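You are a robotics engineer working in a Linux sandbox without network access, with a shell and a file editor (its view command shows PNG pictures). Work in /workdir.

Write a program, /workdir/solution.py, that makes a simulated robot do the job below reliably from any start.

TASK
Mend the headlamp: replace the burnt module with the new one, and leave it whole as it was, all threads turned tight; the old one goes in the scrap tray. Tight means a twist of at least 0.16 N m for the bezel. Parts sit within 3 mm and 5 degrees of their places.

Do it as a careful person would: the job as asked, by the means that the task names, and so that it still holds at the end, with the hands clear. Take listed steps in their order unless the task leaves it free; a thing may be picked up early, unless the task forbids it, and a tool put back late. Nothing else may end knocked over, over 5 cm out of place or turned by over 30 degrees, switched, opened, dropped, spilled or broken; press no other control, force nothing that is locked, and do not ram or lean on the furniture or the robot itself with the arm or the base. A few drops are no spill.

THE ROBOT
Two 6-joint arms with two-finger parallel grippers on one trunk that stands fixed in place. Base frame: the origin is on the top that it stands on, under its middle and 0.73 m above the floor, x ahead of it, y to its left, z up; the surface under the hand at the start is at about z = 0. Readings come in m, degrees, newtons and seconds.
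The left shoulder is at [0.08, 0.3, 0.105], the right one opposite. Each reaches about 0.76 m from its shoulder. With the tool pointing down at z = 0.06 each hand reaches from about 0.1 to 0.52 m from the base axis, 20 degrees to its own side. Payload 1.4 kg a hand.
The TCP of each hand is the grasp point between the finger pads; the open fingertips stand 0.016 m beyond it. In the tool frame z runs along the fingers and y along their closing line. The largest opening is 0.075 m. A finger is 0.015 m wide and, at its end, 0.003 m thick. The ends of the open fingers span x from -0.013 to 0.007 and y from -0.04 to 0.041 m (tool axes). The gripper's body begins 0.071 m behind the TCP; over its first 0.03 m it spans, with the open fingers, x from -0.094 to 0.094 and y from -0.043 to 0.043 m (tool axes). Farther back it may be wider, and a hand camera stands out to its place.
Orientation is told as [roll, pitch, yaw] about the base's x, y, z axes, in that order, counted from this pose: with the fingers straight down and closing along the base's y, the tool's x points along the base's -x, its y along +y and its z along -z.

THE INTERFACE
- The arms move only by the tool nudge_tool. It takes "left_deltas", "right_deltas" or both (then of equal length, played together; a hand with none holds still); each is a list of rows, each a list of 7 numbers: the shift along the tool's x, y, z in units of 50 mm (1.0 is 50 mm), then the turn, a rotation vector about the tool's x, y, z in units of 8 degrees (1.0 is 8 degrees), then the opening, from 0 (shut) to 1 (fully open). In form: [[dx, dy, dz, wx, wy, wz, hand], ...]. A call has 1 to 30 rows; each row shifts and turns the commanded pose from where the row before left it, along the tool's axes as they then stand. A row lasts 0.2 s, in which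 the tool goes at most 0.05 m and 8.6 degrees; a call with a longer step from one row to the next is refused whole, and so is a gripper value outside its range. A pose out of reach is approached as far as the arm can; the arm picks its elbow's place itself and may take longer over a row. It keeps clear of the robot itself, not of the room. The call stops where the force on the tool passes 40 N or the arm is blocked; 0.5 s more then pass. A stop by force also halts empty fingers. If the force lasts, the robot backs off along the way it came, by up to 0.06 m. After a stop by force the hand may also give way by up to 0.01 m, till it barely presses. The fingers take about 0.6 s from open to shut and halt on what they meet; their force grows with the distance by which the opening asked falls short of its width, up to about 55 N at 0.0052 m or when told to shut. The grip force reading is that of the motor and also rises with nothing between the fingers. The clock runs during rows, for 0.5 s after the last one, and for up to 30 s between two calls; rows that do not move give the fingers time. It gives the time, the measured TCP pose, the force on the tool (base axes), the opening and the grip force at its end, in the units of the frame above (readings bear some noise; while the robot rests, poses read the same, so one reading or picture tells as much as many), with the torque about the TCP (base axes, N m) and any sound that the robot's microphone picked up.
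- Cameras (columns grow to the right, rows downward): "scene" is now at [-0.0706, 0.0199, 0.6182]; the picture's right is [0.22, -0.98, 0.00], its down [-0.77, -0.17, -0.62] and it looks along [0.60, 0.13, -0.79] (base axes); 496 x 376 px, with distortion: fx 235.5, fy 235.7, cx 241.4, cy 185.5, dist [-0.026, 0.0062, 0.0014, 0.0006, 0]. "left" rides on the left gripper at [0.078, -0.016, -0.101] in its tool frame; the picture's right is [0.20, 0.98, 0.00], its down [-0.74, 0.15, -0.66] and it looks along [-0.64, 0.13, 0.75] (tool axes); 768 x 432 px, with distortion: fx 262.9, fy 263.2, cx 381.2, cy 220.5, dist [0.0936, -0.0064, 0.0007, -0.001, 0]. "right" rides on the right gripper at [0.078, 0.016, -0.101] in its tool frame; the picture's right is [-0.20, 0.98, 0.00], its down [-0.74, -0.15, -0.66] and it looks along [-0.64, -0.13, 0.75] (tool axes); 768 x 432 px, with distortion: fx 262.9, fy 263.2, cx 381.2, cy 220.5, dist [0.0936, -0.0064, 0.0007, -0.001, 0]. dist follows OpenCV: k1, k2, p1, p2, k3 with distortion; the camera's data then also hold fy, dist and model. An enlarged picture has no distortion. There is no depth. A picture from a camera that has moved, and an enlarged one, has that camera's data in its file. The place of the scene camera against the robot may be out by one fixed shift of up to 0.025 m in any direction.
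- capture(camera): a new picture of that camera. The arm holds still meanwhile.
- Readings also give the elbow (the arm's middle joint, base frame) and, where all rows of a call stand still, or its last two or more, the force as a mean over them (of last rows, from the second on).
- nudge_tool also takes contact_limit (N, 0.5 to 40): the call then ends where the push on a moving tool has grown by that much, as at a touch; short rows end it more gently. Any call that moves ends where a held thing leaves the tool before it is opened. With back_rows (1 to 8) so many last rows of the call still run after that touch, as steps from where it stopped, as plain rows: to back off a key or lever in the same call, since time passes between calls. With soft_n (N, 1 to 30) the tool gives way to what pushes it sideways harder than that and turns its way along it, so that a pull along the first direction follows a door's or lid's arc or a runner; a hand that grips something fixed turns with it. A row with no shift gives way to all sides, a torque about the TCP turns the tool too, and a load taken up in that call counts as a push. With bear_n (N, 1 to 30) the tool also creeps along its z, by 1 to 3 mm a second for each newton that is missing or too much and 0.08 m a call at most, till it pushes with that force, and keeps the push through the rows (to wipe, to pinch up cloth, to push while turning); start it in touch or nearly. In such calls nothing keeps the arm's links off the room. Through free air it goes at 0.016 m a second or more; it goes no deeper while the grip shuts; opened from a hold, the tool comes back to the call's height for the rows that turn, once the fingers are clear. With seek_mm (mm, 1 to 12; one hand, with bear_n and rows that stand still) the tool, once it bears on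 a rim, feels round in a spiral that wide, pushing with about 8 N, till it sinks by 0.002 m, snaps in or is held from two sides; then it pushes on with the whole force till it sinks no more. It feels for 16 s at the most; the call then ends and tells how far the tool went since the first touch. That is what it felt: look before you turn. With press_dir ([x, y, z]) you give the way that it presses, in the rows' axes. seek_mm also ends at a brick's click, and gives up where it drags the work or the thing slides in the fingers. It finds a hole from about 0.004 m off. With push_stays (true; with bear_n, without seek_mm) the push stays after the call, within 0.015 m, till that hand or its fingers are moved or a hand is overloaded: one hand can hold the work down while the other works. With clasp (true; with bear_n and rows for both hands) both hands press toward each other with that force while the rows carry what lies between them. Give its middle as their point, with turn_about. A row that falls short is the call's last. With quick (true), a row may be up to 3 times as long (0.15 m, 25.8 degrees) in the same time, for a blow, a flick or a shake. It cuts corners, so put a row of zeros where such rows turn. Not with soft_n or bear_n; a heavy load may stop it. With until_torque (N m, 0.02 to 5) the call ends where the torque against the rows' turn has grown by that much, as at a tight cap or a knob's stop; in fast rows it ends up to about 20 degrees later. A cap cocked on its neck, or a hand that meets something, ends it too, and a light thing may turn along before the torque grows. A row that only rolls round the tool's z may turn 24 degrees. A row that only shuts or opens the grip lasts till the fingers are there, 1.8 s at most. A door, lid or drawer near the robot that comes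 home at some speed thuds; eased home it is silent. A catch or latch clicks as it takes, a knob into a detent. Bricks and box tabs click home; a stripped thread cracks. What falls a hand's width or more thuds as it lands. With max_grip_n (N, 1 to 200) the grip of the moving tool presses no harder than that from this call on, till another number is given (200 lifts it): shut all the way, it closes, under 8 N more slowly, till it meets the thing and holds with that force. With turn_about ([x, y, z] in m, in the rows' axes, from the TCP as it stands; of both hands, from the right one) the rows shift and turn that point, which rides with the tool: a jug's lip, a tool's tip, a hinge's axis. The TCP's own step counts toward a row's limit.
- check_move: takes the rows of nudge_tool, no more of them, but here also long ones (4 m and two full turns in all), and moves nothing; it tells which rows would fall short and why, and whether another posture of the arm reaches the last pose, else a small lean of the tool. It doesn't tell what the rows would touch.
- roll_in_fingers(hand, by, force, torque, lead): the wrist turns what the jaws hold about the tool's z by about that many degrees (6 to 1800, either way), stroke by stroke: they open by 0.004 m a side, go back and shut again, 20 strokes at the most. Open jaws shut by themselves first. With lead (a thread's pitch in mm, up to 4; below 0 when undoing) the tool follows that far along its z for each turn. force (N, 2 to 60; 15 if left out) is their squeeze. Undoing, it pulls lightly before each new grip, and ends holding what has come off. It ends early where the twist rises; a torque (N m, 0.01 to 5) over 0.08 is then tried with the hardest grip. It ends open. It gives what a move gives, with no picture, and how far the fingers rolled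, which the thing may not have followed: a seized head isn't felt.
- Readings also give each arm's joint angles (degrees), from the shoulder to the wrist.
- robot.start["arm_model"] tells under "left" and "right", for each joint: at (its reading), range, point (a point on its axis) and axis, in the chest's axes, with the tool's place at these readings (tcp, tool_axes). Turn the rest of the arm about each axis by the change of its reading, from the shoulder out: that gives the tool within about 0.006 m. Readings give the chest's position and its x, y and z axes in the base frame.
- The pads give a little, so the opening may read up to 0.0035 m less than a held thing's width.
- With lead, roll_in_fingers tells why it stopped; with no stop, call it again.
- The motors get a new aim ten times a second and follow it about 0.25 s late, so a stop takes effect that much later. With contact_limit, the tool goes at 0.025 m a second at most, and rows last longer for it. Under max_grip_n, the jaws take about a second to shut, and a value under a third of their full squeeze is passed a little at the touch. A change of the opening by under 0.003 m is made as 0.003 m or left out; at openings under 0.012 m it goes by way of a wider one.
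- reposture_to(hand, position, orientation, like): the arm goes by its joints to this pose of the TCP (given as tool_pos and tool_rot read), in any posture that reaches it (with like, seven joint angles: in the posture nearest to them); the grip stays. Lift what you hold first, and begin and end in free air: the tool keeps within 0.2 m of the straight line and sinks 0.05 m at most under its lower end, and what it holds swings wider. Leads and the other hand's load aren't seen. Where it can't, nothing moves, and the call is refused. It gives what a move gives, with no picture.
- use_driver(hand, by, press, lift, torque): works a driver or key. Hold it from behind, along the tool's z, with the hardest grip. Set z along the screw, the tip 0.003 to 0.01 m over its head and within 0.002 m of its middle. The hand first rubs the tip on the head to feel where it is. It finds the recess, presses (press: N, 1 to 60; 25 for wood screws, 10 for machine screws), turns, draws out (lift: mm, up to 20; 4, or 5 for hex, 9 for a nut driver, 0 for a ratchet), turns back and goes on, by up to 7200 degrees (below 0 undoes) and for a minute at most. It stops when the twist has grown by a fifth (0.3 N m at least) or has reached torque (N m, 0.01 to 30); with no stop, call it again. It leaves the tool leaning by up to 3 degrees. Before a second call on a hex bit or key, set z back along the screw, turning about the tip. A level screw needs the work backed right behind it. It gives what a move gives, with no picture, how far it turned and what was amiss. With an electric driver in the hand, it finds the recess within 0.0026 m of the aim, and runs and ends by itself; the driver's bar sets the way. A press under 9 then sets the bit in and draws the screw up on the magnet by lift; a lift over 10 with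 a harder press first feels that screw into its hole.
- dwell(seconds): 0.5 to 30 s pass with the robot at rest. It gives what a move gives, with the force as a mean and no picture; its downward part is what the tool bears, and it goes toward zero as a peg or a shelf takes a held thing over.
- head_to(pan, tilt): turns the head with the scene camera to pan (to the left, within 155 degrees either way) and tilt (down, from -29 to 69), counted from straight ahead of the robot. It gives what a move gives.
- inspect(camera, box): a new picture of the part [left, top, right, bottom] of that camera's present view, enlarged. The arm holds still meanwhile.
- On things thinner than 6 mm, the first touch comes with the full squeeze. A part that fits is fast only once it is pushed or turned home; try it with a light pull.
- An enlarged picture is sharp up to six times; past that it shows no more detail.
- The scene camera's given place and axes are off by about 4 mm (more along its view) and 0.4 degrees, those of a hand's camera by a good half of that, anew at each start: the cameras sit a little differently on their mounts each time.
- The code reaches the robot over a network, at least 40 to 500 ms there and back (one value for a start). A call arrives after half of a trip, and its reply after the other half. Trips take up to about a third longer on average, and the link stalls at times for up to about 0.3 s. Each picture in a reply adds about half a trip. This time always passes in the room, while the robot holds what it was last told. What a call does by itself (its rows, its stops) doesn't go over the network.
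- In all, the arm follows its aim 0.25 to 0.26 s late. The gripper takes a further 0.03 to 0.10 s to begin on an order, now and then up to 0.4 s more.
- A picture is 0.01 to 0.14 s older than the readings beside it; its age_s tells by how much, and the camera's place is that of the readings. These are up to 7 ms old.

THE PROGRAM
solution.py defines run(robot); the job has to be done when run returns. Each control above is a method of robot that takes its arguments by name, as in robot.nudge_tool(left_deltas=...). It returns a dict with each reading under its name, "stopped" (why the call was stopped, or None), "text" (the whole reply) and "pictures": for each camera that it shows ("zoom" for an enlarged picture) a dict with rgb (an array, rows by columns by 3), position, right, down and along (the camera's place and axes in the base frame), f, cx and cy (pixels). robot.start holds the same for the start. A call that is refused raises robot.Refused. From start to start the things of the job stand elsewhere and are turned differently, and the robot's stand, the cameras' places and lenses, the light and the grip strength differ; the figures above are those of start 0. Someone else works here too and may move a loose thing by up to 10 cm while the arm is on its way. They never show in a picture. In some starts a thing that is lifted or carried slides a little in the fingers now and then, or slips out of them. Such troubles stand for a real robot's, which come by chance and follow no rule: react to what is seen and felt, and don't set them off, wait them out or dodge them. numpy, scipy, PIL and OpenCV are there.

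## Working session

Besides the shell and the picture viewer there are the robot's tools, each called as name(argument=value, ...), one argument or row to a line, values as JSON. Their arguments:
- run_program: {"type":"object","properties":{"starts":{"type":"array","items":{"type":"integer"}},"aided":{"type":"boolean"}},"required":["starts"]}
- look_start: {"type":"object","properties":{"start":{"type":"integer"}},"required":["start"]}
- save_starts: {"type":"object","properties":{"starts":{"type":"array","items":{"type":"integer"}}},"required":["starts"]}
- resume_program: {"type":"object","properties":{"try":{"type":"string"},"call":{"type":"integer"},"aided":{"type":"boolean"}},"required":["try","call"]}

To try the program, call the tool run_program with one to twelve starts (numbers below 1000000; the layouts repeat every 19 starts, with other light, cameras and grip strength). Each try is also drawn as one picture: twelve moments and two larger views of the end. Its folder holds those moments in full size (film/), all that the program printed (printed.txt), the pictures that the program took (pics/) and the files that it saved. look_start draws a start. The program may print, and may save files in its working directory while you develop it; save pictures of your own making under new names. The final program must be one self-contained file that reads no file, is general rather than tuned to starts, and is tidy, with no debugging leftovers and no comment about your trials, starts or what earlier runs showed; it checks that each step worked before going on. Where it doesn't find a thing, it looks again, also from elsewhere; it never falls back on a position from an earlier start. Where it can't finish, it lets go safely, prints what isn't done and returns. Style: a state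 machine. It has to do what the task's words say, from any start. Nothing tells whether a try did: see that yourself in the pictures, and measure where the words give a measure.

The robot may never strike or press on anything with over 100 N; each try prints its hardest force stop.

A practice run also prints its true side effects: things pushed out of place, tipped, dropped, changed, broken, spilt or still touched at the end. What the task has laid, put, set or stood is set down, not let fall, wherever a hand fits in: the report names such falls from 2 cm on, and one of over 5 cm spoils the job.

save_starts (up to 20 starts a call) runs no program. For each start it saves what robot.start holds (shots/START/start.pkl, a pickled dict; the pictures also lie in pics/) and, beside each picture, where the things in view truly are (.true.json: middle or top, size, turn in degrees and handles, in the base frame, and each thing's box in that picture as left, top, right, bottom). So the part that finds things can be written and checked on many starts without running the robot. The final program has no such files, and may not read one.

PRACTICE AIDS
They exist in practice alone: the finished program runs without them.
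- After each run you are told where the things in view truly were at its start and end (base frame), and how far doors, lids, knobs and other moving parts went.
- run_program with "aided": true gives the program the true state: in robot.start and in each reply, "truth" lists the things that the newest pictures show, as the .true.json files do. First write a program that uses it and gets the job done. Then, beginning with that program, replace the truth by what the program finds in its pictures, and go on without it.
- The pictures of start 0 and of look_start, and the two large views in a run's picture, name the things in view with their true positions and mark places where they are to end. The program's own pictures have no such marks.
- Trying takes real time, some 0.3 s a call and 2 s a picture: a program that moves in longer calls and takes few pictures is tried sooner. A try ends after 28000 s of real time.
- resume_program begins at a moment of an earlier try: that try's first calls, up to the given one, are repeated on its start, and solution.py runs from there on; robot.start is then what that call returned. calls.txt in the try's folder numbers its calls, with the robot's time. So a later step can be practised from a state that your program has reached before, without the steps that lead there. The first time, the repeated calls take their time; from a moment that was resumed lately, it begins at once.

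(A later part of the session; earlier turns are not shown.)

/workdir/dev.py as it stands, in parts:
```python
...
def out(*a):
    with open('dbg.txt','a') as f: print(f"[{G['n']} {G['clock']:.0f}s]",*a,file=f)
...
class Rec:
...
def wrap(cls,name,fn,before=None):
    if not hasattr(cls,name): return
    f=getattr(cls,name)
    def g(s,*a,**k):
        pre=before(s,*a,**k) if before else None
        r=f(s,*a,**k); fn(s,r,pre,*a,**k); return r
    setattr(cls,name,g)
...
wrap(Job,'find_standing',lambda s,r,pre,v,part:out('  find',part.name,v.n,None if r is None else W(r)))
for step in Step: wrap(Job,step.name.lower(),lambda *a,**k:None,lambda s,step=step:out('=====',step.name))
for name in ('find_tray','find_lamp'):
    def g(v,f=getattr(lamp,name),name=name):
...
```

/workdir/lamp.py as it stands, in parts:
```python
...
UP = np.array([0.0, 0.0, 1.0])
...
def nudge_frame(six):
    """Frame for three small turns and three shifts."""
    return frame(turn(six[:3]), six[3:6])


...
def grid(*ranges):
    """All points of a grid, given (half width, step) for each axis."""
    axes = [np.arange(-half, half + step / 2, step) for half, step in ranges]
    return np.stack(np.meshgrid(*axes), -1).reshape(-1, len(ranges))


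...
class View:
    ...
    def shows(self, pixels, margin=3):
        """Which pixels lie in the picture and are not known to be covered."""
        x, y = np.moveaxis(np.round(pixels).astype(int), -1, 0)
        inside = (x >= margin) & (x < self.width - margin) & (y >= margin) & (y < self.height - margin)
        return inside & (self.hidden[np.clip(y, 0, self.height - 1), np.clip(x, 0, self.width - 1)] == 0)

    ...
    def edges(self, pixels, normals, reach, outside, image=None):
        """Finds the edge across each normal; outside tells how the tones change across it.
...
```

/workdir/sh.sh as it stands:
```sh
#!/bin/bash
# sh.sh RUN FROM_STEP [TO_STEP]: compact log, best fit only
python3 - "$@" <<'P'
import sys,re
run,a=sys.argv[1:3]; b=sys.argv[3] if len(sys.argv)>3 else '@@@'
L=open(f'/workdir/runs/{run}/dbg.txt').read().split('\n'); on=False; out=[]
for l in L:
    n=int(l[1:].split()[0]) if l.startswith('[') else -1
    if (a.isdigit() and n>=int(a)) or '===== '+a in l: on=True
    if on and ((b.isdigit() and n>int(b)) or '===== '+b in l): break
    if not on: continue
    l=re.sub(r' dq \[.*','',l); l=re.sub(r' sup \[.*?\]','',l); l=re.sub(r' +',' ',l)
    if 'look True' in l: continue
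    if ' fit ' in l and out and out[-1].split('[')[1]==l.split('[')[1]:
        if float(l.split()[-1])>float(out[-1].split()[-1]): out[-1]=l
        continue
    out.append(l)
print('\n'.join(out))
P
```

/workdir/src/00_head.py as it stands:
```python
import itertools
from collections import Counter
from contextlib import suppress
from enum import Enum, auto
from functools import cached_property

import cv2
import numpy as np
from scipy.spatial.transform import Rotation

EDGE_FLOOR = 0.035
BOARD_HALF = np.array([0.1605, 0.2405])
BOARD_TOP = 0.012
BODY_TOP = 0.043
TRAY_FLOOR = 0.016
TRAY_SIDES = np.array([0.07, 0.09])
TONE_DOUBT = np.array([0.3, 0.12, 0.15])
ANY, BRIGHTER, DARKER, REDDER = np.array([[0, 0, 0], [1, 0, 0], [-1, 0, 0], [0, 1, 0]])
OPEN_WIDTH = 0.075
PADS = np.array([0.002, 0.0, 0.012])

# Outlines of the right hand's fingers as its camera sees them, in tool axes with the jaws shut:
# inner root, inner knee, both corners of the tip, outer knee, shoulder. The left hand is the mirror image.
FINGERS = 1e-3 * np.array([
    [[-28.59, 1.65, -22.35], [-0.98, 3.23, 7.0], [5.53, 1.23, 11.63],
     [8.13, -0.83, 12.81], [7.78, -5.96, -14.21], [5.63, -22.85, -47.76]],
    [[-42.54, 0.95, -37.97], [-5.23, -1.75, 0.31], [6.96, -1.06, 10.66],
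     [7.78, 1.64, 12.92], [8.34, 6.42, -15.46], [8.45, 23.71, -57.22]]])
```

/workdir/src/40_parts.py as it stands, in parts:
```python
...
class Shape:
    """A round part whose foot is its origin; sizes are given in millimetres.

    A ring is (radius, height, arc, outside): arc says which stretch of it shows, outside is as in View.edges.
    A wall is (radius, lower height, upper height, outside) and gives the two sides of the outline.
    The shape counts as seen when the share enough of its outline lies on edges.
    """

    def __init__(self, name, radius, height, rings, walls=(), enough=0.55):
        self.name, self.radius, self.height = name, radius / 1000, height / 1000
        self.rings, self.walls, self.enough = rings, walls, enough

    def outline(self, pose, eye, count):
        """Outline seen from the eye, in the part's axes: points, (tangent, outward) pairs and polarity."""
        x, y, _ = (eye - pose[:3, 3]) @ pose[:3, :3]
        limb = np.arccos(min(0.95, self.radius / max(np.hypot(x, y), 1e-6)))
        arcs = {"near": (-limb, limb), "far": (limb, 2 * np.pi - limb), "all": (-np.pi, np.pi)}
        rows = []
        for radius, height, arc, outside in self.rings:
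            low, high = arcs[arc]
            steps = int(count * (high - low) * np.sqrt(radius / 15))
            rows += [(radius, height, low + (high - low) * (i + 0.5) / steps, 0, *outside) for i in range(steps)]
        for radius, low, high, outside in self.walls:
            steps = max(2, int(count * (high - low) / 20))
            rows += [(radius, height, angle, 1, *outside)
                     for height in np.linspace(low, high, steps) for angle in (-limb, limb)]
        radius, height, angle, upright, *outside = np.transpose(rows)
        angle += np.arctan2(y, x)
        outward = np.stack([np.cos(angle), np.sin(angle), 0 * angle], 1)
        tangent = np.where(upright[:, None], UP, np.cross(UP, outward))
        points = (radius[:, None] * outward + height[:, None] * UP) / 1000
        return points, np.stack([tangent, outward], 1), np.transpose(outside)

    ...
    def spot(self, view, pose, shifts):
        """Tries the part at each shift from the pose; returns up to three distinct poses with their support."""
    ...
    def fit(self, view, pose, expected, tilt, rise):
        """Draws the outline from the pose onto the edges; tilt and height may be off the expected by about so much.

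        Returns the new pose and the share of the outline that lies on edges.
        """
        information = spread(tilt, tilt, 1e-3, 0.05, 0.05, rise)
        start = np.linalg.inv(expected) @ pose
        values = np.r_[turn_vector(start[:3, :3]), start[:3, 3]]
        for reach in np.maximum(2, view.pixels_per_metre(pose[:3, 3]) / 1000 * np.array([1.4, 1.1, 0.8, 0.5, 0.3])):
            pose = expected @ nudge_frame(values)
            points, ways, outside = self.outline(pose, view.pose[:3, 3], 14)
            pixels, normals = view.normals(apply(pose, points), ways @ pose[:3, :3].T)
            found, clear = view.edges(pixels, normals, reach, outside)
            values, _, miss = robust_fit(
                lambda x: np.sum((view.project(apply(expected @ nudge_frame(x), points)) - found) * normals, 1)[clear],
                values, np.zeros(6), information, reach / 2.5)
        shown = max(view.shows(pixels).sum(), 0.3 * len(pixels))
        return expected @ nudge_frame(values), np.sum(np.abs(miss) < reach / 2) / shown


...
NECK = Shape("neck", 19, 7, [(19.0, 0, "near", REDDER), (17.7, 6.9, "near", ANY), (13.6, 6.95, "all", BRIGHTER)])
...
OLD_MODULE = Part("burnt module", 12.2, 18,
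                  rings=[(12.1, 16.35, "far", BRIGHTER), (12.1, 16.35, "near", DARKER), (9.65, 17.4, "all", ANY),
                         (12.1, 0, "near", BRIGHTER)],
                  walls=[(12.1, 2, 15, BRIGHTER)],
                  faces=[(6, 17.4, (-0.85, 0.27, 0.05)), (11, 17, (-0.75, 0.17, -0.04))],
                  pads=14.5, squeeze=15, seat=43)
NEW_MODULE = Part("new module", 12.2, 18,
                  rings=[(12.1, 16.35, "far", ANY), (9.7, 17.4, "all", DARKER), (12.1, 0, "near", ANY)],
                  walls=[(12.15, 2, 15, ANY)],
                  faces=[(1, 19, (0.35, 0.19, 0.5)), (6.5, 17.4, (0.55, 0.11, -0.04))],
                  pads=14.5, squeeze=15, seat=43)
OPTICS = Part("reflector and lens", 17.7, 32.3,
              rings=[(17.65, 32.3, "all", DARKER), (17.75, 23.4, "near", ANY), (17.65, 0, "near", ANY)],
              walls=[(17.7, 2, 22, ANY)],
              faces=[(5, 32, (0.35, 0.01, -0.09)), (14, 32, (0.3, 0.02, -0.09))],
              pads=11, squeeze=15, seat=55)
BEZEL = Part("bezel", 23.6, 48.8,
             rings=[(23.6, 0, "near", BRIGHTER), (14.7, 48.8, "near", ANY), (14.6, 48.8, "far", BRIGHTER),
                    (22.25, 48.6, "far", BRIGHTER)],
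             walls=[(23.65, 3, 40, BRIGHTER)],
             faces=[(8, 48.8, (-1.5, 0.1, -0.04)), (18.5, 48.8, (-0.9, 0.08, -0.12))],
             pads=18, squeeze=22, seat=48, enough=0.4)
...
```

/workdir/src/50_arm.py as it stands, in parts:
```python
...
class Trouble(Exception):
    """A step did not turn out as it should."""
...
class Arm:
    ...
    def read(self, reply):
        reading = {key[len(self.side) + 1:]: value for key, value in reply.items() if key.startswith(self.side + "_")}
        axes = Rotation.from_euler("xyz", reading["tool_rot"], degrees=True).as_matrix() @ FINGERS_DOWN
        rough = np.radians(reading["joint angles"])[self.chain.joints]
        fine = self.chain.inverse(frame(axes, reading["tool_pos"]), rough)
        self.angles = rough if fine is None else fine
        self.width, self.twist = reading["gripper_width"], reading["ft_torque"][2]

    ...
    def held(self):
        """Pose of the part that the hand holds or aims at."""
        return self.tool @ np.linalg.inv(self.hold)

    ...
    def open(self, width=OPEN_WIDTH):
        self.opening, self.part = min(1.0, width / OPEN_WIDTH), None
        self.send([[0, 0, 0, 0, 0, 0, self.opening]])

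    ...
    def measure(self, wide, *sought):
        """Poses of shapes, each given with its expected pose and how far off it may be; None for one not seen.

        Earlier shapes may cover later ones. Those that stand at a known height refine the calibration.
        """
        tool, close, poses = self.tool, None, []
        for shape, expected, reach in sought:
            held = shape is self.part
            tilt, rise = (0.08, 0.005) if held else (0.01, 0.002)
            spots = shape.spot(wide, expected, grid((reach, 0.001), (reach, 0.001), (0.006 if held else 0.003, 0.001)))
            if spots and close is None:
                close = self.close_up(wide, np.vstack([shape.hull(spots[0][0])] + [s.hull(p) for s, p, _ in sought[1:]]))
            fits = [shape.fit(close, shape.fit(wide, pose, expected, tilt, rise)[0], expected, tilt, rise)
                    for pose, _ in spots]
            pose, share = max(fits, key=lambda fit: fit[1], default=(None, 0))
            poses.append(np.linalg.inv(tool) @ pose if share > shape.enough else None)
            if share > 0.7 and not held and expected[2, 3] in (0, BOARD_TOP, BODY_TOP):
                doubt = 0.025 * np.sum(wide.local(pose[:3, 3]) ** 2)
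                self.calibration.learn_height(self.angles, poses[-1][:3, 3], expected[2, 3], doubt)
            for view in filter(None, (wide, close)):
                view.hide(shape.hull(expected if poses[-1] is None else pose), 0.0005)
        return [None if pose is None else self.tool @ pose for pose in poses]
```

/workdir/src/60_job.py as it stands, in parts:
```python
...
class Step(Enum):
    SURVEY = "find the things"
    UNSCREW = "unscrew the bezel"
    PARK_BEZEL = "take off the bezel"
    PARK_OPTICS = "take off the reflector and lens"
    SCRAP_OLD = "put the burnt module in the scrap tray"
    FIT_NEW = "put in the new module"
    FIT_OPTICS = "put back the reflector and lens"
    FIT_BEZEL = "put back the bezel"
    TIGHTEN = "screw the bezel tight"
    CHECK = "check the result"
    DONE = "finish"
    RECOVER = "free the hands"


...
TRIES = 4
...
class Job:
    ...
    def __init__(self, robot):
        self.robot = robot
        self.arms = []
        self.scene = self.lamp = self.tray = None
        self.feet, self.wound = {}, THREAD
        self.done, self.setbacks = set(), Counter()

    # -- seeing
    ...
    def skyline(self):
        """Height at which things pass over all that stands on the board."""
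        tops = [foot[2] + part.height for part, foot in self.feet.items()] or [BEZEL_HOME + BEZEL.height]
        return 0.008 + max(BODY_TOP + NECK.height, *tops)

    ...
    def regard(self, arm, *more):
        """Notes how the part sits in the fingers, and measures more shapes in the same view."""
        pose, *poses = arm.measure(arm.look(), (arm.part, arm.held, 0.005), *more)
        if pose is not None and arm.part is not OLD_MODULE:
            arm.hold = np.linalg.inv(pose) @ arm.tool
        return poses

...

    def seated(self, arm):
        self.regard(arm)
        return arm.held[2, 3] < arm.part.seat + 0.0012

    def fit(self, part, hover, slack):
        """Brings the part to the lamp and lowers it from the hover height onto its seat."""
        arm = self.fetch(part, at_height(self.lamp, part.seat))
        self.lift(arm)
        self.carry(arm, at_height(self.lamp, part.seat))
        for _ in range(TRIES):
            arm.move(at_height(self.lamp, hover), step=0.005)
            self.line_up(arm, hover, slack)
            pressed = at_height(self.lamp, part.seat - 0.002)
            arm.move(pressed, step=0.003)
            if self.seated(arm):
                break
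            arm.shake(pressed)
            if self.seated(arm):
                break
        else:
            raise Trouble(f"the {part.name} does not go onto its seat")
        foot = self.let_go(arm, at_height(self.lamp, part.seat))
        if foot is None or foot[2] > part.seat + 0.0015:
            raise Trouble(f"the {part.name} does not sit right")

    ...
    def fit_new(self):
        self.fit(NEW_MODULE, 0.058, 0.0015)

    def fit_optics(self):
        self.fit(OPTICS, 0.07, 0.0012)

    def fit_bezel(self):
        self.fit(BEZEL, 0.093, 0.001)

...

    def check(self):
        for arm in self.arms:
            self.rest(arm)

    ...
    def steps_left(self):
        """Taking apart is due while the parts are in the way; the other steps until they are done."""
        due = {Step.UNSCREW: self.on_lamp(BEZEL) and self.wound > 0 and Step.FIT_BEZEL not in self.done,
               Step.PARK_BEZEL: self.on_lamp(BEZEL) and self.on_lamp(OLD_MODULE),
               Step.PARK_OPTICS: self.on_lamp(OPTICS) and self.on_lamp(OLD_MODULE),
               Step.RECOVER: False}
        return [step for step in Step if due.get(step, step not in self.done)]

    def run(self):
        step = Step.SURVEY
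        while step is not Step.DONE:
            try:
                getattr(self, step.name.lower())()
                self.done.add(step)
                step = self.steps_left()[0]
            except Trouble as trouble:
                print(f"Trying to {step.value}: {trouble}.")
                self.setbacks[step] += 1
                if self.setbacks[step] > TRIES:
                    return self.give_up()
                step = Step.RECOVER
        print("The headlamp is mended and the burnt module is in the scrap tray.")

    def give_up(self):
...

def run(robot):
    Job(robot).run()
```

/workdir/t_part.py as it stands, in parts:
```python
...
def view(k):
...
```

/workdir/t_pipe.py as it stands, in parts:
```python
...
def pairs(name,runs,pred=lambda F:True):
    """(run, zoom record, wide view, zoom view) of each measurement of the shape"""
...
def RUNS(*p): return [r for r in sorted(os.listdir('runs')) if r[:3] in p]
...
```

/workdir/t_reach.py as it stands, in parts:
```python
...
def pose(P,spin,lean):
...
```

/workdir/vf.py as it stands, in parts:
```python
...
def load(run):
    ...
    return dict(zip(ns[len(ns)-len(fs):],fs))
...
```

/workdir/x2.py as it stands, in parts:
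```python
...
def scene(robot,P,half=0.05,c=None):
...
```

```bash
cd /workdir && python3 - <<'P'
import re
def sub(f,a,b,n=1):
    s=open(f).read(); assert s.count(a)>=1,(f,a); open(f,'w').write(s.replace(a,b) if n==0 else s.replace(a,b,n))
sub('src/00_head.py','BODY_TOP = 0.043\n','BODY_TOP = 0.043\nNECK_TOP = 0.05\nNECK_BORE = 0.0136\n')
P='src/40_parts.py'
sub(P,'''    The shape counts as seen when the share enough of its outline lies on edges.
''','''    The shape counts as seen when the share enough of its outline lies on edges, and some of its first ring.
''')
sub(P,'''        """Outline seen from the eye, in the part's axes: points, (tangent, outward) pairs and polarity."""''',
'''        """Outline seen from the eye, in the part's axes: points, (tangent, outward) pairs and polarity.

        What is sunk in the lamp's neck is left out.
        """''')
sub(P,'''        radius, height, angle, upright, *outside = np.transpose(rows)
''','''        if self.radius < NECK_BORE and pose[2, 3] > BODY_TOP - 0.008:
            rows = [row for row in rows if pose[2, 3] + row[1] / 1000 > NECK_TOP]
        radius, height, angle, upright, *outside = np.transpose(rows)
''')
sub(P,'''        shown = max(view.shows(pixels).sum(), 0.3 * len(pixels))
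        return expected @ nudge_frame(values), np.sum(np.abs(miss) < reach / 2) / shown
''','''        shown, met = view.shows(pixels), clear.copy()
        met[clear] = np.abs(miss) < reach / 2
        share = met.sum() / max(shown.sum(), 0.3 * len(pixels))
        at_foot = shown & (points[:, 2] == 0)
        if self.needs_foot and at_foot.any():
            share = min(share, 1.2 * met[at_foot].mean())
        return expected @ nudge_frame(values), share
''')
sub(P,'''    The shape counts as seen when the share enough of its outline lies on edges, and some of its first ring.
''','''    The shape counts as seen when the share enough of its outline lies on edges; with needs_foot, of its foot too.
''')
sub(P,'walls=(), enough=0.55):','walls=(), enough=0.55, needs_foot=False):')
sub(P,'self.rings, self.walls, self.enough = rings, walls, enough','self.rings, self.walls, self.enough, self.needs_foot = rings, walls, enough, needs_foot')
sub(P,'rings=[(12.1, 16.35, "far", ANY), (9.7, 17.4, "all", DARKER), (12.1, 0, "near", ANY)]','rings=[(12.1, 16.35, "all", ANY), (9.7, 17.4, "all", REDDER), (12.1, 0, "near", ANY)]')
sub(P,'pads=11, squeeze=15, seat=55)','pads=11, squeeze=15, seat=55, needs_foot=True)')
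A='src/50_arm.py'
sub(A,'''            spots = shape.spot(wide, expected, grid((reach, 0.001), (reach, 0.001), (0.006 if held else 0.003, 0.001)))
''','''            shifts = grid((reach, 0.001), (reach, 0.001), (0.011 if held else 0.003, 0.001)) - 0.005 * held * UP
            spots = shape.spot(wide, expected, shifts)
''')
J='src/60_job.py'
sub(J,'''    CHECK = "check the result"
''','''    WITHDRAW = "draw the hands clear"
''')
sub(J,'    def check(self):','    def withdraw(self):')
sub(J,'''        self.done, self.setbacks = set(), Counter()
''','''        self.step, self.done, self.setbacks = Step.SURVEY, set(), Counter()
''')
sub(J,'''        step = Step.SURVEY
        while step is not Step.DONE:
            try:
                getattr(self, step.name.lower())()
                self.done.add(step)
                step = self.steps_left()[0]
            except Trouble as trouble:
                print(f"Trying to {step.value}: {trouble}.")
                self.setbacks[step] += 1
                if self.setbacks[step] > TRIES:
                    return self.give_up()
                step = Step.RECOVER
''','''        while self.step is not Step.DONE:
            try:
                getattr(self, self.step.name.lower())()
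                self.done.add(self.step)
                self.step = self.steps_left()[0]
            except Trouble as trouble:
                print(f"Trying to {self.step.value}: {trouble}.")
                self.setbacks[self.step] += 1
                if self.setbacks[self.step] > TRIES:
                    return self.give_up()
                self.step = Step.RECOVER
''')
sub(J,'''    def seated(self, arm):
        self.regard(arm)
        return arm.held[2, 3] < arm.part.seat + 0.0012

    def fit(self, part, hover, slack):
        """Brings the part to the lamp and lowers it from the hover height onto its seat."""
''','''    def seated(self, arm, proud):
        self.regard(arm)
        return arm.held[2, 3] < arm.part.seat + proud

    def fit(self, part, hover, slack, proud):
        """Brings the part to the lamp and lowers it from the hover height onto its seat.

        It may be off the middle by slack beforehand, and over its seat by proud afterwards.
        """
''')
sub(J,'self.seated(arm)','self.seated(arm, proud)',0)
sub(J,'foot[2] > part.seat + 0.0015:','foot[2] > part.seat + proud + 0.0003:')
sub(J,'self.fit(NEW_MODULE, 0.058, 0.0015)','self.fit(NEW_MODULE, hover=0.058, slack=0.0015, proud=0.0025)')
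sub(J,'self.fit(OPTICS, 0.07, 0.0012)','self.fit(OPTICS, hover=0.07, slack=0.0012, proud=0.0025)')
sub(J,'self.fit(BEZEL, 0.093, 0.001)','self.fit(BEZEL, hover=0.093, slack=0.001, proud=0.0012)')
sub(J,'return 0.008 + max(BODY_TOP + NECK.height, *tops)','return 0.008 + max(NECK_TOP, *tops)')
sub(J,'''        if pose is not None and arm.part is not OLD_MODULE:
''','''        if pose is None and arm.part is OPTICS:
            raise Trouble("the reflector has slid from under the lens")
        if pose is not None and arm.part is not OLD_MODULE:
''')
D='dev.py'
sub(D,'''for step in Step: wrap(Job,step.name.lower(),lambda *a,**k:None,lambda s,step=step:out('=====',step.name))
''','''SHAPES={s.name:s for s in vars(lamp).values() if isinstance(s,Shape)}
class Pk(pickle.Pickler):
    def persistent_id(s,o): return o.name if isinstance(o,Shape) else 'robot' if isinstance(o,Rec) else None
def snap(job,step):
    out('=====',step.name)
    if job.scene is not None:
        for k in ('tones','slopes','board','rim','board_tones'): job.scene.__dict__.pop(k,None)
    Pk(open(f"state_{G['n']}_{step.name}.pkl",'wb')).dump((job,{k:G[k] for k in ('n','truth','Bc','clock')}))
def load_state(robot,path):
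    rec=Rec(robot)
    class Up(pickle.Unpickler):
        def persistent_load(s,p): return rec if p=='robot' else SHAPES[p]
    job,g=Up(open('/workdir/runs/'+path,'rb')).load(); G.update(g); G['last']=robot.start
    return job
for step in Step: wrap(Job,step.name.lower(),lambda *a,**k:None,lambda s,step=step:snap(s,step))
''')
sub(D,'''def run(robot):
    t=time.time()
    try: lamp.run(Rec(robot))
''','''def run(robot,state=None,script=None):
    t=time.time()
    try:
        if state is None: lamp.run(Rec(robot))
        elif script is None: load_state(robot,state).run()
        else: script(load_state(robot,state))
''')
P
python3 build.py; cat > stub.py <<'P'
import sys
sys.path.insert(0,'/workdir')
from dev import run
P
cp stub.py solution.py; python3 -c "import dev"; cat > t_op2.py <<'P'
from t_pipe import *
for S,name,seat in ((OPTICS,'reflector',.055),(BEZEL,'bezel',.046),(NEW_MODULE,'new module',.044)):
    C=list(pairs(S.name,RUNS('022'),lambda F:F['tilt']>.05))
    G=[]
    for run,F,w,z in C:
        ex=F['expected']; spots=S.spot(w,ex,grid((.005,.001),(.005,.001),(.011,.001))-.005*UP)
        fits=[S.fit(z,S.fit(w,p,ex,F['tilt'],F['rise'])[0],ex,F['tilt'],F['rise']) for p,_ in spots]
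        p,sh=max(fits,key=lambda f:f[1],default=(ex,0)); d=(p[:3,3]-F['pose'][:3,3])*1000
        if (np.linalg.norm(d)>1 and F['share']>.7) or sh<S.enough+.12: print(S.name,run,F['n'],d,round(F['share'],2),round(sh,2))
    print(S.name,len(C))
P
python3 t_op2.py
```

```text
reflector and lens 022_start18 133 [ 5.81 -3.82 -5.56] 0.7 0.41
reflector and lens 022_start18 137 [-0.00  0.00  0.00] 0.68 0.09
reflector and lens 022_start5 132 [ 0.00  0.00 -0.00] 0.61 0.61
reflector and lens 70
bezel 022_start18 111 [-0.00  0.00  0.00] 0.5 0.5
bezel 80
new module 79
```

run_program(
  starts=[18,11,12,15,17,200,201,202,203,204,205,206],
  aided=true,
)

```text
start 18: the program ran to its end; ended at 355 s after 303 calls; force stops 0; side effects: none; picture: runs/024_start18/film.png
truly, at the start (base frame, m): new module middle [0.394, 0.005, 0.023], turned 124.0 degrees; lens middle [0.32, 0.05, 0.08], turned -90.0 degrees; bezel middle [0.32, 0.05, 0.067], turned -90.0 degrees; scrap tray top [0.415, 0.235, 0.016], turned -90.0 degrees; scrap tray middle [0.415, 0.235, 0.022], turned -90.0 degrees; headlamp board middle [0.365, 0.05, 0.012], turned -90.0 degrees; headlamp body middle [0.319, 0.05, 0.031], turned -90.0 degrees; headlamp leaflet middle [0.633, 0.05, 0.133], turned -90.0 degrees
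truly, at the end (base frame, m): new module middle [0.32, 0.05, 0.054], turned 121.0 degrees; reflector middle [0.396, 0.128, 0.024], turned -73.0 degrees; lens middle [0.395, 0.128, 0.037], turned -72.0 degrees; bezel middle [0.241, 0.132, 0.036], turned -30.0 degrees; burnt module middle [0.416, 0.235, 0.027], turned -56.0 degrees; scrap tray top [0.415, 0.235, 0.016], turned -90.0 degrees; scrap tray middle [0.415, 0.235, 0.022], turned -90.0 degrees; headlamp body middle [0.319, 0.05, 0.031], turned -90.0 degrees; headlamp board middle [0.365, 0.05, 0.012], turned -90.0 degrees
Trying to take off the reflector and lens: the reflector and lens does not stand where it was put.
Trying to put back the reflector and lens: the reflector and lens is not where it was seen.
Trying to put back the reflector and lens: the reflector and lens is not where it was seen.
Trying to put back the reflector and lens: the reflector and lens is not where it was seen.
Trying to put back the reflector and lens: the reflector and lens is not where it was seen.
Trying to put back the reflector and lens: the reflector and lens is not where it was seen.
Not done: put back the reflector and lens; put back the bezel; screw the bezel tight; draw the hands clear.

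start 11: the program ran to its end; ended at 562 s after 383 calls; force stops 0; side effects: none; picture: runs/024_start11/film.png
truly, at the start (base frame, m): new module middle [0.455, -0.046, 0.023], turned 101.0 degrees; lens middle [0.32, 0.0, 0.08], turned -90.0 degrees; bezel middle [0.32, 0.0, 0.067], turned -90.0 degrees; scrap tray top [0.415, 0.185, 0.016], turned -90.0 degrees; scrap tray middle [0.415, 0.185, 0.022], turned -90.0 degrees; headlamp board middle [0.365, 0.0, 0.012], turned -90.0 degrees; headlamp body middle [0.319, 0.0, 0.031], turned -90.0 degrees; headlamp leaflet middle [0.633, 0.0, 0.133], turned -90.0 degrees
truly, at the end (base frame, m): new module middle [0.32, 0.0, 0.054], turned 116.0 degrees; lens middle [0.319, 0.001, 0.08], turned 29.0 degrees; bezel middle [0.32, 0.0, 0.067], turned 23.0 degrees; burnt module middle [0.418, 0.184, 0.027], turned -57.0 degrees; scrap tray top [0.415, 0.185, 0.016], turned -90.0 degrees; scrap tray middle [0.415, 0.185, 0.022], turned -90.0 degrees; headlamp body middle [0.319, 0.0, 0.031], turned -91.0 degrees; headlamp board middle [0.365, 0.0, 0.012], turned -90.0 degrees
The headlamp is mended and the burnt module is in the scrap tray.

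start 12: the program ran to its end; ended at 564 s after 389 calls; force stops 0; side effects: none; picture: runs/024_start12/film.png
truly, at the start (base frame, m): new module middle [0.392, -0.011, 0.023], turned 138.0 degrees; lens middle [0.32, 0.0, 0.08], turned -90.0 degrees; bezel middle [0.32, 0.0, 0.067], turned -90.0 degrees; scrap tray top [0.415, 0.185, 0.016], turned -90.0 degrees; scrap tray middle [0.415, 0.185, 0.022], turned -90.0 degrees; headlamp board middle [0.365, 0.0, 0.012], turned -90.0 degrees; headlamp body middle [0.319, 0.0, 0.031], turned -90.0 degrees; headlamp leaflet middle [0.633, 0.0, 0.133], turned -90.0 degrees
truly, at the end (base frame, m): lens middle [0.318, 0.001, 0.08], turned -92.0 degrees; bezel middle [0.32, 0.0, 0.067], turned 28.0 degrees; burnt module middle [0.418, 0.186, 0.027], turned -27.0 degrees; scrap tray top [0.415, 0.185, 0.016], turned -90.0 degrees; scrap tray middle [0.415, 0.185, 0.022], turned -90.0 degrees; headlamp body middle [0.319, 0.0, 0.031], turned -91.0 degrees; headlamp board middle [0.365, 0.0, 0.012], turned -90.0 degrees
The headlamp is mended and the burnt module is in the scrap tray.

start 15: the program ran to its end; ended at 322 s after 218 calls; force stops 0; side effects: none; picture: runs/024_start15/film.png
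truly, at the start (base frame, m): new module middle [0.421, -0.187, 0.023], turned 125.0 degrees; lens middle [0.32, 0.0, 0.08], turned -90.0 degrees; bezel middle [0.32, 0.0, 0.067], turned -90.0 degrees; scrap tray top [0.415, 0.185, 0.016], turned -90.0 degrees; scrap tray middle [0.415, 0.185, 0.022], turned -90.0 degrees; headlamp board middle [0.365, 0.0, 0.012], turned -90.0 degrees; headlamp body middle [0.319, 0.0, 0.031], turned -90.0 degrees; headlamp leaflet middle [0.633, 0.0, 0.133], turned -90.0 degrees
truly, at the end (base frame, m): new module middle [0.421, -0.187, 0.023], turned 125.0 degrees; reflector middle [0.324, -0.002, 0.068], turned -65.0 degrees; lens middle [0.326, -0.006, 0.081], turned -63.0 degrees; bezel middle [0.24, 0.082, 0.036], turned 25.0 degrees; burnt module middle [0.321, 0.001, 0.054], turned -86.0 degrees; scrap tray top [0.415, 0.185, 0.016], turned -90.0 degrees; scrap tray middle [0.415, 0.185, 0.022], turned -90.0 degrees; headlamp body middle [0.319, 0.0, 0.031], turned -90.0 degrees; headlamp board middle [0.365, 0.0, 0.012], turned -90.0 degrees
Trying to take off the reflector and lens: the reflector and lens is not where it was seen.
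Trying to put the burnt module in the scrap tray: the fingers did not close on the burnt module.
Trying to put the burnt module in the scrap tray: the fingers did not close on the burnt module.
Trying to put the burnt module in the scrap tray: the fingers did not close on the burnt module.
Trying to put the burnt module in the scrap tray: the fingers did not close on the burnt module.
Trying to put the burnt module in the scrap tray: the fingers did not close on the burnt module.
Not done: put the burnt module in the scrap tray; put in the new module; put back the reflector and lens; put back the bezel; screw the bezel tight; draw the hands clear.

start 17: the program ran to its end; ended at 729 s after 372 calls; force stops 0; side effects: none; picture: runs/024_start17/film.png
truly, at the start (base frame, m): new module middle [0.456, -0.082, 0.023], turned 136.0 degrees; lens middle [0.32, 0.0, 0.08], turned -90.0 degrees; bezel middle [0.32, 0.0, 0.067], turned -90.0 degrees; scrap tray top [0.415, 0.185, 0.016], turned -90.0 degrees; scrap tray middle [0.415, 0.185, 0.022], turned -90.0 degrees; headlamp board middle [0.365, 0.0, 0.012], turned -90.0 degrees; headlamp body middle [0.319, 0.0, 0.031], turned -90.0 degrees; headlamp leaflet middle [0.633, 0.0, 0.133], turned -90.0 degrees
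truly, at the end (base frame, m): lens middle [0.319, 0.0, 0.08], turned -91.0 degrees; bezel middle [0.32, 0.0, 0.067], turned 31.0 degrees; burnt module middle [0.418, 0.186, 0.027], turned -57.0 degrees; scrap tray top [0.415, 0.185, 0.016], turned -90.0 degrees; scrap tray middle [0.415, 0.185, 0.022], turned -90.0 degrees; headlamp body middle [0.319, 0.0, 0.031], turned -91.0 degrees; headlamp board middle [0.365, 0.0, 0.012], turned -90.0 degrees
The headlamp is mended and the burnt module is in the scrap tray.

start 200: the program ran to its end; ended at 665 s after 352 calls; force stops 0; side effects: none; picture: runs/024_start200/film.png
truly, at the start (base frame, m): new module middle [0.42, -0.013, 0.023], turned 131.0 degrees; lens middle [0.32, 0.05, 0.08], turned -90.0 degrees; bezel middle [0.32, 0.05, 0.067], turned -90.0 degrees; scrap tray top [0.415, 0.235, 0.016], turned -90.0 degrees; scrap tray middle [0.415, 0.235, 0.022], turned -90.0 degrees; headlamp board middle [0.365, 0.05, 0.012], turned -90.0 degrees; headlamp body middle [0.319, 0.05, 0.031], turned -90.0 degrees; headlamp leaflet middle [0.633, 0.05, 0.133], turned -90.0 degrees
truly, at the end (base frame, m): lens middle [0.319, 0.051, 0.08], turned -89.0 degrees; bezel middle [0.32, 0.05, 0.067], turned 31.0 degrees; burnt module middle [0.417, 0.236, 0.027], turned -54.0 degrees; scrap tray top [0.415, 0.235, 0.016], turned -90.0 degrees; scrap tray middle [0.415, 0.235, 0.022], turned -90.0 degrees; headlamp body middle [0.319, 0.05, 0.031], turned -91.0 degrees; headlamp board middle [0.365, 0.05, 0.012], turned -90.0 degrees
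The headlamp is mended and the burnt module is in the scrap tray.

start 201: the program ran to its end; ended at 420 s after 222 calls; force stops 0; side effects: none; picture: runs/024_start201/film.png
truly, at the start (base frame, m): new module middle [0.455, -0.046, 0.023], turned 101.0 degrees; lens middle [0.32, 0.0, 0.08], turned -90.0 degrees; bezel middle [0.32, 0.0, 0.067], turned -90.0 degrees; scrap tray top [0.415, 0.185, 0.016], turned -90.0 degrees; scrap tray middle [0.415, 0.185, 0.022], turned -90.0 degrees; headlamp board middle [0.365, 0.0, 0.012], turned -90.0 degrees; headlamp body middle [0.319, 0.0, 0.031], turned -90.0 degrees; headlamp leaflet middle [0.633, 0.0, 0.133], turned -90.0 degrees
truly, at the end (base frame, m): new module middle [0.455, -0.046, 0.023], turned 101.0 degrees; lens middle [0.326, 0.005, 0.091], turned -76.0 degrees; bezel middle [0.324, 0.003, 0.083], turned 26.0 degrees; scrap tray top [0.415, 0.185, 0.016], turned -90.0 degrees; scrap tray middle [0.415, 0.185, 0.022], turned -90.0 degrees; headlamp body middle [0.319, 0.0, 0.043], turned -90.0 degrees; headlamp board middle [0.365, 0.0, 0.012], turned -90.0 degrees
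Trying to take off the bezel: the lamp does not stay behind.
Trying to unscrew the bezel: the bezel is nowhere to be seen.
Trying to unscrew the bezel: the bezel is nowhere to be seen.
Trying to unscrew the bezel: the bezel is nowhere to be seen.
Trying to unscrew the bezel: the bezel is nowhere to be seen.
Trying to unscrew the bezel: the bezel is nowhere to be seen.
Not done: unscrew the bezel; take off the bezel; take off the reflector and lens; put the burnt module in the scrap tray; put in the new module; put back the reflector and lens; put back the bezel; screw the bezel tight; draw the hands clear.

start 202: the program ran to its end; ended at 607 s after 373 calls; force stops 0; side effects: none; picture: runs/024_start202/film.png
truly, at the start (base frame, m): lens middle [0.32, 0.0, 0.08], turned -90.0 degrees; bezel middle [0.32, 0.0, 0.067], turned -90.0 degrees; scrap tray top [0.415, 0.185, 0.016], turned -90.0 degrees; scrap tray middle [0.415, 0.185, 0.022], turned -90.0 degrees; headlamp board middle [0.365, 0.0, 0.012], turned -90.0 degrees; headlamp body middle [0.319, 0.0, 0.031], turned -90.0 degrees; headlamp leaflet middle [0.633, 0.0, 0.133], turned -90.0 degrees
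truly, at the end (base frame, m): new module middle [0.319, 0.0, 0.054], turned 145.0 degrees; lens middle [0.319, 0.001, 0.08], turned -91.0 degrees; bezel middle [0.32, 0.0, 0.067], turned 27.0 degrees; burnt module middle [0.416, 0.186, 0.027], turned -28.0 degrees; scrap tray top [0.415, 0.185, 0.016], turned -90.0 degrees; scrap tray middle [0.415, 0.185, 0.022], turned -90.0 degrees; headlamp body middle [0.319, 0.0, 0.031], turned -91.0 degrees; headlamp board middle [0.365, 0.0, 0.012], turned -90.0 degrees
The headlamp is mended and the burnt module is in the scrap tray.

start 203: the program ran to its end; ended at 491 s after 340 calls; force stops 0; side effects: none; picture: runs/024_start203/film.png
truly, at the start (base frame, m): new module middle [0.391, -0.026, 0.023], turned -45.0 degrees; lens middle [0.27, 0.1, 0.08], turned -90.0 degrees; bezel middle [0.27, 0.1, 0.067], turned -90.0 degrees; scrap tray top [0.365, 0.285, 0.016], turned -90.0 degrees; scrap tray middle [0.365, 0.285, 0.022], turned -90.0 degrees; headlamp board middle [0.315, 0.1, 0.012], turned -90.0 degrees; headlamp body middle [0.269, 0.1, 0.031], turned -90.0 degrees; headlamp leaflet middle [0.583, 0.1, 0.133], turned -90.0 degrees
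truly, at the end (base frame, m): lens middle [0.269, 0.101, 0.08], turned -90.0 degrees; bezel middle [0.27, 0.1, 0.067], turned 31.0 degrees; burnt module middle [0.365, 0.286, 0.027], turned -48.0 degrees; scrap tray top [0.365, 0.285, 0.016], turned -90.0 degrees; scrap tray middle [0.365, 0.285, 0.022], turned -90.0 degrees; headlamp body middle [0.269, 0.1, 0.031], turned -91.0 degrees; headlamp board middle [0.315, 0.1, 0.012], turned -90.0 degrees; headlamp leaflet middle [0.583, 0.1, 0.133], turned -90.0 degrees
The headlamp is mended and the burnt module is in the scrap tray.

start 204: the program ran to its end; ended at 572 s after 352 calls; force stops 0; side effects: none; picture: runs/024_start204/film.png
truly, at the start (base frame, m): new module middle [0.459, -0.228, 0.023], turned -156.0 degrees; lens middle [0.32, -0.05, 0.08], turned -90.0 degrees; bezel middle [0.32, -0.05, 0.067], turned -90.0 degrees; scrap tray top [0.413, -0.018, 0.016], turned -97.0 degrees; headlamp board middle [0.365, -0.05, 0.012], turned -90.0 degrees; headlamp body middle [0.319, -0.05, 0.031], turned -90.0 degrees; scrap tray middle [0.413, -0.018, 0.022], turned -97.0 degrees; headlamp leaflet middle [0.633, -0.05, 0.133], turned -90.0 degrees
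truly, at the end (base frame, m): new module middle [0.319, -0.05, 0.054], turned -92.0 degrees; lens middle [0.319, -0.05, 0.08], turned -91.0 degrees; bezel middle [0.32, -0.05, 0.067], turned 28.0 degrees; burnt module middle [0.414, -0.018, 0.027], turned -95.0 degrees; scrap tray top [0.413, -0.018, 0.016], turned -97.0 degrees; headlamp body middle [0.319, -0.05, 0.031], turned -91.0 degrees; headlamp board middle [0.365, -0.05, 0.012], turned -90.0 degrees; scrap tray middle [0.413, -0.018, 0.022], turned -97.0 degrees
The headlamp is mended and the burnt module is in the scrap tray.

start 205: the program ran to its end; ended at 629 s after 376 calls; force stops 0; side effects: none; picture: runs/024_start205/film.png
truly, at the start (base frame, m): new module middle [0.421, -0.187, 0.023], turned 125.0 degrees; lens middle [0.32, 0.0, 0.08], turned -90.0 degrees; bezel middle [0.32, 0.0, 0.067], turned -90.0 degrees; scrap tray top [0.415, 0.185, 0.016], turned -90.0 degrees; scrap tray middle [0.415, 0.185, 0.022], turned -90.0 degrees; headlamp board middle [0.365, 0.0, 0.012], turned -90.0 degrees; headlamp body middle [0.319, 0.0, 0.031], turned -90.0 degrees; headlamp leaflet middle [0.633, 0.0, 0.133], turned -90.0 degrees
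truly, at the end (base frame, m): lens middle [0.319, 0.001, 0.08], turned -88.0 degrees; bezel middle [0.32, 0.0, 0.067], turned 28.0 degrees; burnt module middle [0.417, 0.187, 0.027], turned -57.0 degrees; scrap tray top [0.415, 0.185, 0.016], turned -90.0 degrees; scrap tray middle [0.415, 0.185, 0.022], turned -90.0 degrees; headlamp body middle [0.319, 0.0, 0.031], turned -91.0 degrees; headlamp board middle [0.365, 0.0, 0.012], turned -90.0 degrees
The headlamp is mended and the burnt module is in the scrap tray.

start 206: the program ran to its end; ended at 633 s after 400 calls; force stops 0; side effects: none; picture: runs/024_start206/film.png
truly, at the start (base frame, m): new module middle [0.436, -0.279, 0.023], turned -108.0 degrees; lens middle [0.32, -0.1, 0.08], turned -90.0 degrees; bezel middle [0.32, -0.1, 0.067], turned -90.0 degrees; scrap tray top [0.415, 0.085, 0.016], turned -90.0 degrees; headlamp board middle [0.365, -0.1, 0.012], turned -90.0 degrees; headlamp body middle [0.319, -0.1, 0.031], turned -90.0 degrees; scrap tray middle [0.415, 0.085, 0.022], turned -90.0 degrees; headlamp leaflet middle [0.633, -0.1, 0.133], turned -90.0 degrees
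truly, at the end (base frame, m): new module middle [0.319, -0.1, 0.054], turned -65.0 degrees; lens middle [0.319, -0.1, 0.08], turned -91.0 degrees; bezel middle [0.32, -0.1, 0.067], turned 26.0 degrees; burnt module middle [0.417, 0.083, 0.027], turned -63.0 degrees; scrap tray top [0.415, 0.085, 0.016], turned -90.0 degrees; headlamp body middle [0.319, -0.1, 0.031], turned -91.0 degrees; headlamp board middle [0.365, -0.1, 0.012], turned -90.0 degrees; scrap tray middle [0.415, 0.085, 0.022], turned -90.0 degrees
Trying to put the burnt module in the scrap tray: the burnt module does not stand where it was put.
The headlamp is mended and the burnt module is in the scrap tray.
```

```bash
cd /workdir && ./sh.sh 024_start15 PARK_BEZEL SCRAP_OLD | cut -c1-170 | grep -v "move\|nospot" | head -70
```

```text
[89 171s] ===== PARK_BEZEL
[89 171s] PLAN bezel left lean 10 0
[92 178s] open l foot [319.0 -0.9 95.4] tilt 0.3 spin 0 err [0.4 0.2 0.6] F [2.2, -2.3, 0.5] tw 0.0 w 0.075 0.1
[94 178s] fit bezel [320.4 -0.8 46.9] tilt [-0.2 0.5] share 0.70
[97 184s] shake l foot [321.4 -1.3 49.4] tilt 0.3 spin 0 err [ 0.9 -0.3 2.5] F [-1.3, 0.3, -0.2] tw 0.0 w 0.075
[99 184s] fit bezel [320.3 -0.9 47.4] tilt [-0.2 0.2] share 0.63
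[100 187s] shake l foot [320.3 -0.9 48.8] tilt 0.3 spin 0 err [-0.1 0.1 1.4] F [-1.0, 0.7, -0.4] tw 0.03 w 0.075
[102 187s] fit bezel [320.2 -0.5 47.5] tilt [-0.1 0.2] share 0.65
[103 190s] close l foot [319.9 -1.0 49.0] tilt 0.3 spin 0 err [-0.2 -0.0 1.4] F [-1.1, 0.7, -0.4] tw 0.01 w 0.0456 20.4
[104 192s] TRUTH bezel [320.0 -1.0 67.0] tilt 0 yaw 27.0
[105 192s] TRUTH reflector [319.0 -1.0 55.0] tilt 0 yaw -89.0
[105 192s] TRUTH bezel [320.0 0.0 67.0] tilt 0 yaw 27.0
[106 192s] fit bezel [320.2 -0.5 66.9] tilt [ 0.1 -0.1] share 0.78
[106 192s] fit neck's foot [324.8 -4.0 42.1] tilt [-0.1 0.1] share 1.00
[107 193s] TRUTH bezel [320.0 -1.0 96.0] tilt 0 yaw 27.0
[109 193s] fit bezel [320.4 -0.5 96.2] tilt [0.1 0.2] share 0.85
[110 195s] TRUTH bezel [241.0 81.0 97.0] tilt 0 yaw 25.0
[111 197s] TRUTH bezel [241.0 82.0 26.0] tilt 0 yaw 25.0
[112 197s] TRUTH burnt module [320.0 -1.0 43.0] tilt 0 yaw -89.0
[113 197s] fit bezel [241.5 80.0 25.6] tilt [-0.4 0.1] share 0.70
[114 198s] TRUTH bezel [240.0 83.0 17.0] tilt 1 yaw 25.0
[115 200s] TRUTH bezel [240.0 82.0 12.0] tilt 1 yaw 25.0
[116 201s] TRUTH bezel [240.0 82.0 12.0] tilt 0 yaw 25.0
[116 201s] open l foot [240.9 81.6 9.3] tilt 0.4 spin 0 err [-0.0 1.4 -1.2] F [-0.4, -0.1, 0.7] tw 0.0 w 0.0635 0.0
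[119 203s] fit bezel [240.2 81.7 9.7] tilt [ 0.3 -0.3] share 0.60
[119 203s] ===== PARK_OPTICS
[119 203s] PLAN reflector and lens left lean 10 0
[121 206s] open l foot [319.3 -0.1 95.2] tilt 0.4 spin 0 err [-1.8 1.2 0.9] F [-2.4, 1.1, -1.7] tw 0.0 w 0.0635 0.0
[123 206s] fit reflector and lens [318.6 -0.8 55.1] tilt [-0.1 -0.0] share 0.29
[124 206s] find reflector and lens 124 None
[126 211s] find reflector and lens 126 [346.5 -1.5 12.0]
[126 211s] PLAN reflector and lens left lean 10 -60
[128 217s] open l foot [346.9 -0.6 68.1] tilt 0.3 spin -60 err [0.6 0.9 0.2] F [-1.1, 1.6, -0.1] tw -0.01 w 0.0635 0.0
[130 217s] fit reflector and lens [334.0 8.9 12.0] tilt [-0.0 -0.0] share 0.37
[131 217s] find reflector and lens 131 None
[133 221s] find reflector and lens 133 [346.5 -1.5 12.0]
[133 221s] PLAN reflector and lens left lean 10 -60
[135 227s] open l foot [346.2 -0.9 69.0] tilt 0.2 spin -60 err [-0.3 0.6 1.0] F [-1.3, 0.4, 0.4] tw -0.04 w 0.0635 0.2
[137 227s] fit reflector and lens [335.1 9.4 11.4] tilt [-0.1 0.1] share 0.29
[138 227s] find reflector and lens 138 None
[140 232s] find reflector and lens 140 [346.5 -1.5 12.0]
[140 232s] PLAN reflector and lens left lean 10 -60
[142 237s] open l foot [346.4 -1.3 68.8] tilt 0.2 spin -60 err [-0.1 0.2 0.9] F [-1.6, 1.7, 0.4] tw -0.01 w 0.0635 0.0
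[144 237s] fit reflector and lens [335.7 9.6 11.0] tilt [-0.0 -0.0] share 0.37
[145 237s] find reflector and lens 145 None
[147 242s] find reflector and lens 147 [346.5 -1.5 12.0]
[147 242s] !!!! TROUBLE the reflector and lens is not where it was seen
[147 242s] ===== RECOVER
```

```bash
cd /workdir && ./sh.sh 024_start201 UNSCREW | cut -c1-170 | grep -v "nospot" | grep -v "TRUTH \(lens\|refl\|burnt\)" | awk '/PARK_BEZEL/{p=1} p||/TRUTH bezel/' | head -60
```

```text
[30 51s] TRUTH bezel [320.0 0.0 44.0] tilt 0 yaw 102.0
[31 52s] TRUTH bezel [320.0 0.0 45.0] tilt 0 yaw 108.0
[32 53s] TRUTH bezel [320.0 0.0 44.0] tilt 0 yaw 107.0
[39 73s] TRUTH bezel [320.0 0.0 45.0] tilt 0 yaw -60.0
[56 104s] TRUTH bezel [320.0 0.0 46.0] tilt 0 yaw 147.0
[68 124s] TRUTH bezel [320.0 0.0 45.0] tilt 0 yaw 147.0
[69 131s] TRUTH bezel [320.0 0.0 46.0] tilt 0 yaw -20.0
[78 153s] TRUTH bezel [320.0 0.0 47.0] tilt 0 yaw 179.0
[93 182s] TRUTH bezel [319.0 -3.0 50.0] tilt 0 yaw 19.0
[95 184s] TRUTH bezel [320.0 0.0 48.0] tilt 0 yaw 27.0
[95 184s] ===== PARK_BEZEL
[95 184s] PLAN bezel right lean 10 0
[96 186s] move l foot [320.1 -0.0 91.2] tilt 0.2 spin -100 err [ 0.2 0.3 -4.2] F [-0.8, 1.1, -1.2] tw -0.04 w 0.075
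[97 190s] move l foot [313.1 390.2 144.9] tilt 0.4 spin 0 err [-0.6 0.2 -5.1] F [-2.0, -1.3, -1.6] tw 0.05 w 0.075
[98 194s] move r foot [319.5 -1.6 94.6] tilt 0.4 spin 0 err [ 0.6 -0.1 -0.8] F [-2.5, -3.9, -1.8] tw -0.02 w 0.075
[99 194s] open r foot [319.7 -1.3 94.7] tilt 0.4 spin 0 err [ 0.8 0.3 -0.7] F [-2.6, -2.7, -1.0] tw 0.03 w 0.075 0.0
[101 194s] fit bezel [320.1 1.4 47.0] tilt [-0.1 -0.0] share 0.79
[102 196s] move r foot [320.1 0.8 92.1] tilt 0.3 spin 0 err [ 0.1 -0.7 -0.1] F [-0.2, -1.6, -0.7] tw 0.01 w 0.075
[103 198s] move r foot [319.9 1.3 45.2] tilt 0.1 spin 0 err [-0.2 -0.2 -1.8] F [-0.7, 1.0, 0.6] tw 0.05 w 0.075
[104 201s] shake r foot [319.4 -0.3 44.3] tilt 0.6 spin 0 err [-0.5 -1.5 -2.6] F [-1.1, -0.6, -1.0] tw -0.01 w 0.075
[106 201s] fit bezel [320.1 1.2 47.3] tilt [-0.2 -0.1] share 0.79
[107 204s] shake r foot [319.0 -0.2 45.3] tilt 0.3 spin 0 err [-1.0 -1.3 -2.0] F [-1.1, -0.8, -0.9] tw 0.02 w 0.075
[109 204s] fit bezel [320.2 1.2 47.3] tilt [-0.2 -0.1] share 0.79
[110 208s] shake r foot [320.4 2.4 49.2] tilt 0.1 spin 0 err [0.2 1.1 1.9] F [0.2, 1.0, -0.4] tw 0.02 w 0.075
[112 208s] fit bezel [320.1 1.0 47.4] tilt [-0.2 -0.1] share 0.80
[113 212s] close r foot [321.0 2.8 50.7] tilt 0.3 spin 0 err [0.8 1.7 3.5] F [0.5, 1.7, 0.3] tw 0.02 w 0.0463 17.2
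[114 214s] TRUTH bezel [318.0 -2.0 61.0] tilt 1 yaw 27.0
[114 214s] TRUTH headlamp body [317.0 -2.0 25.0] tilt 1 yaw -90.0
[114 214s] move r foot [319.6 1.0 64.9] tilt 0.3 spin 0 err [-0.5 0.2 -2.4] F [-3.3, -3.9, -5.3] tw 0.03 w 0.0463
[115 214s] TRUTH bezel [319.0 -1.0 63.0] tilt 0 yaw 27.0
[115 214s] TRUTH headlamp body [317.0 -2.0 26.0] tilt 0 yaw -90.0
[116 214s] fit bezel [318.5 -0.4 62.1] tilt [0.0 0.3] share 0.79
[116 214s] fit neck's foot [323.4 0.1 43.0] tilt [-0.0 0.0] share 0.19
[117 216s] TRUTH bezel [319.0 -1.0 59.0] tilt 0 yaw 27.0
[117 216s] TRUTH headlamp body [318.0 -1.0 24.0] tilt 0 yaw -90.0
[117 216s] move r foot [319.1 0.1 58.9] tilt 0.9 spin 0 err [-1.4 -1.3 11.6] F [1.1, 2.5, 9.7] tw -0.02 w 0.0463
[117 216s] !!!! TROUBLE the lamp does not stay behind
[117 216s] ===== RECOVER
[118 217s] TRUTH bezel [324.0 3.0 56.0] tilt 6 yaw 27.0
[118 217s] TRUTH headlamp body [319.0 0.0 11.0] tilt 6 yaw -90.0
[118 217s] open r foot [320.0 -0.0 50.0] tilt 0.5 spin 0 err [-0.4 -1.3 2.6] F [-0.8, 0.9, 1.5] tw -0.02 w 0.0633 0.0
[119 219s] move r foot [319.5 0.2 91.4] tilt 0.2 spin 0 err [-0.5 0.2 -1.3] F [0.3, -0.6, 0.1] tw 0.0 w 0.0633
[119 219s] ===== UNSCREW
[120 223s] move r foot [318.6 1.5 94.1] tilt 0.2 spin 100 err [-1.6 0.6 -2.1] F [-0.7, -1.8, -0.8] tw 0.04 w 0.0633
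[121 224s] open r foot [318.7 1.8 94.5] tilt 0.0 spin 100 err [-1.4 0.8 -1.7] F [0.6, 1.1, 0.7] tw 0.03 w 0.075 0.0
[123 224s] fit bezel [329.1 -0.1 50.4] tilt [0.3 0.4] share 0.31
[124 224s] find bezel 124 None
[125 229s] move r foot [ 316.5 -389.2 149.1] tilt 0.2 spin 0 err [ 0.2 0.8 -0.9] F [-3.5, 1.3, -1.5] tw -0.05 w 0.075
[126 229s] find bezel 126 None
[127 232s] move l foot [262.0 103.7 166.6] tilt 2.9 spin 0 err [ 6.7 -9.1 -3.4] F [-2.0, 2.3, -2.4] tw 0.01 w 0.075
[128 232s] find bezel 128 None
[129 236s] move l foot [259.2 107.9 169.4] tilt 2.1 spin 60 err [ 3.9 -4.9 -0.6] F [2.6, -2.3, 1.7] tw 0.06 w 0.075
[130 236s] find bezel 130 None
[131 241s] move l foot [262.9 108.1 169.2] tilt 2.1 spin -60 err [ 7.6 -4.7 -0.8] F [1.5, -2.2, 1.8] tw -0.02 w 0.075
[132 241s] find bezel 132 None
[133 244s] move l foot [311.8 390.5 148.1] tilt 0.6 spin 0 err [-2.0 0.5 -1.9] F [-1.7, -0.2, -1.5] tw 0.06 w 0.075
[134 247s] move r foot [ 254.8 -110.8 168.3] tilt 0.5 spin 0 err [-1.4 2.5 -1.7] F [-0.7, -1.7, -1.1] tw -0.03 w 0.075
[135 247s] find bezel 135 None
[136 251s] move r foot [ 255.9 -111.9 170.0] tilt 0.6 spin 60 err [-0.3 1.3 -0.0] F [2.6, 2.3, 0.3] tw 0.04 w 0.075
[137 251s] find bezel 137 None
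```

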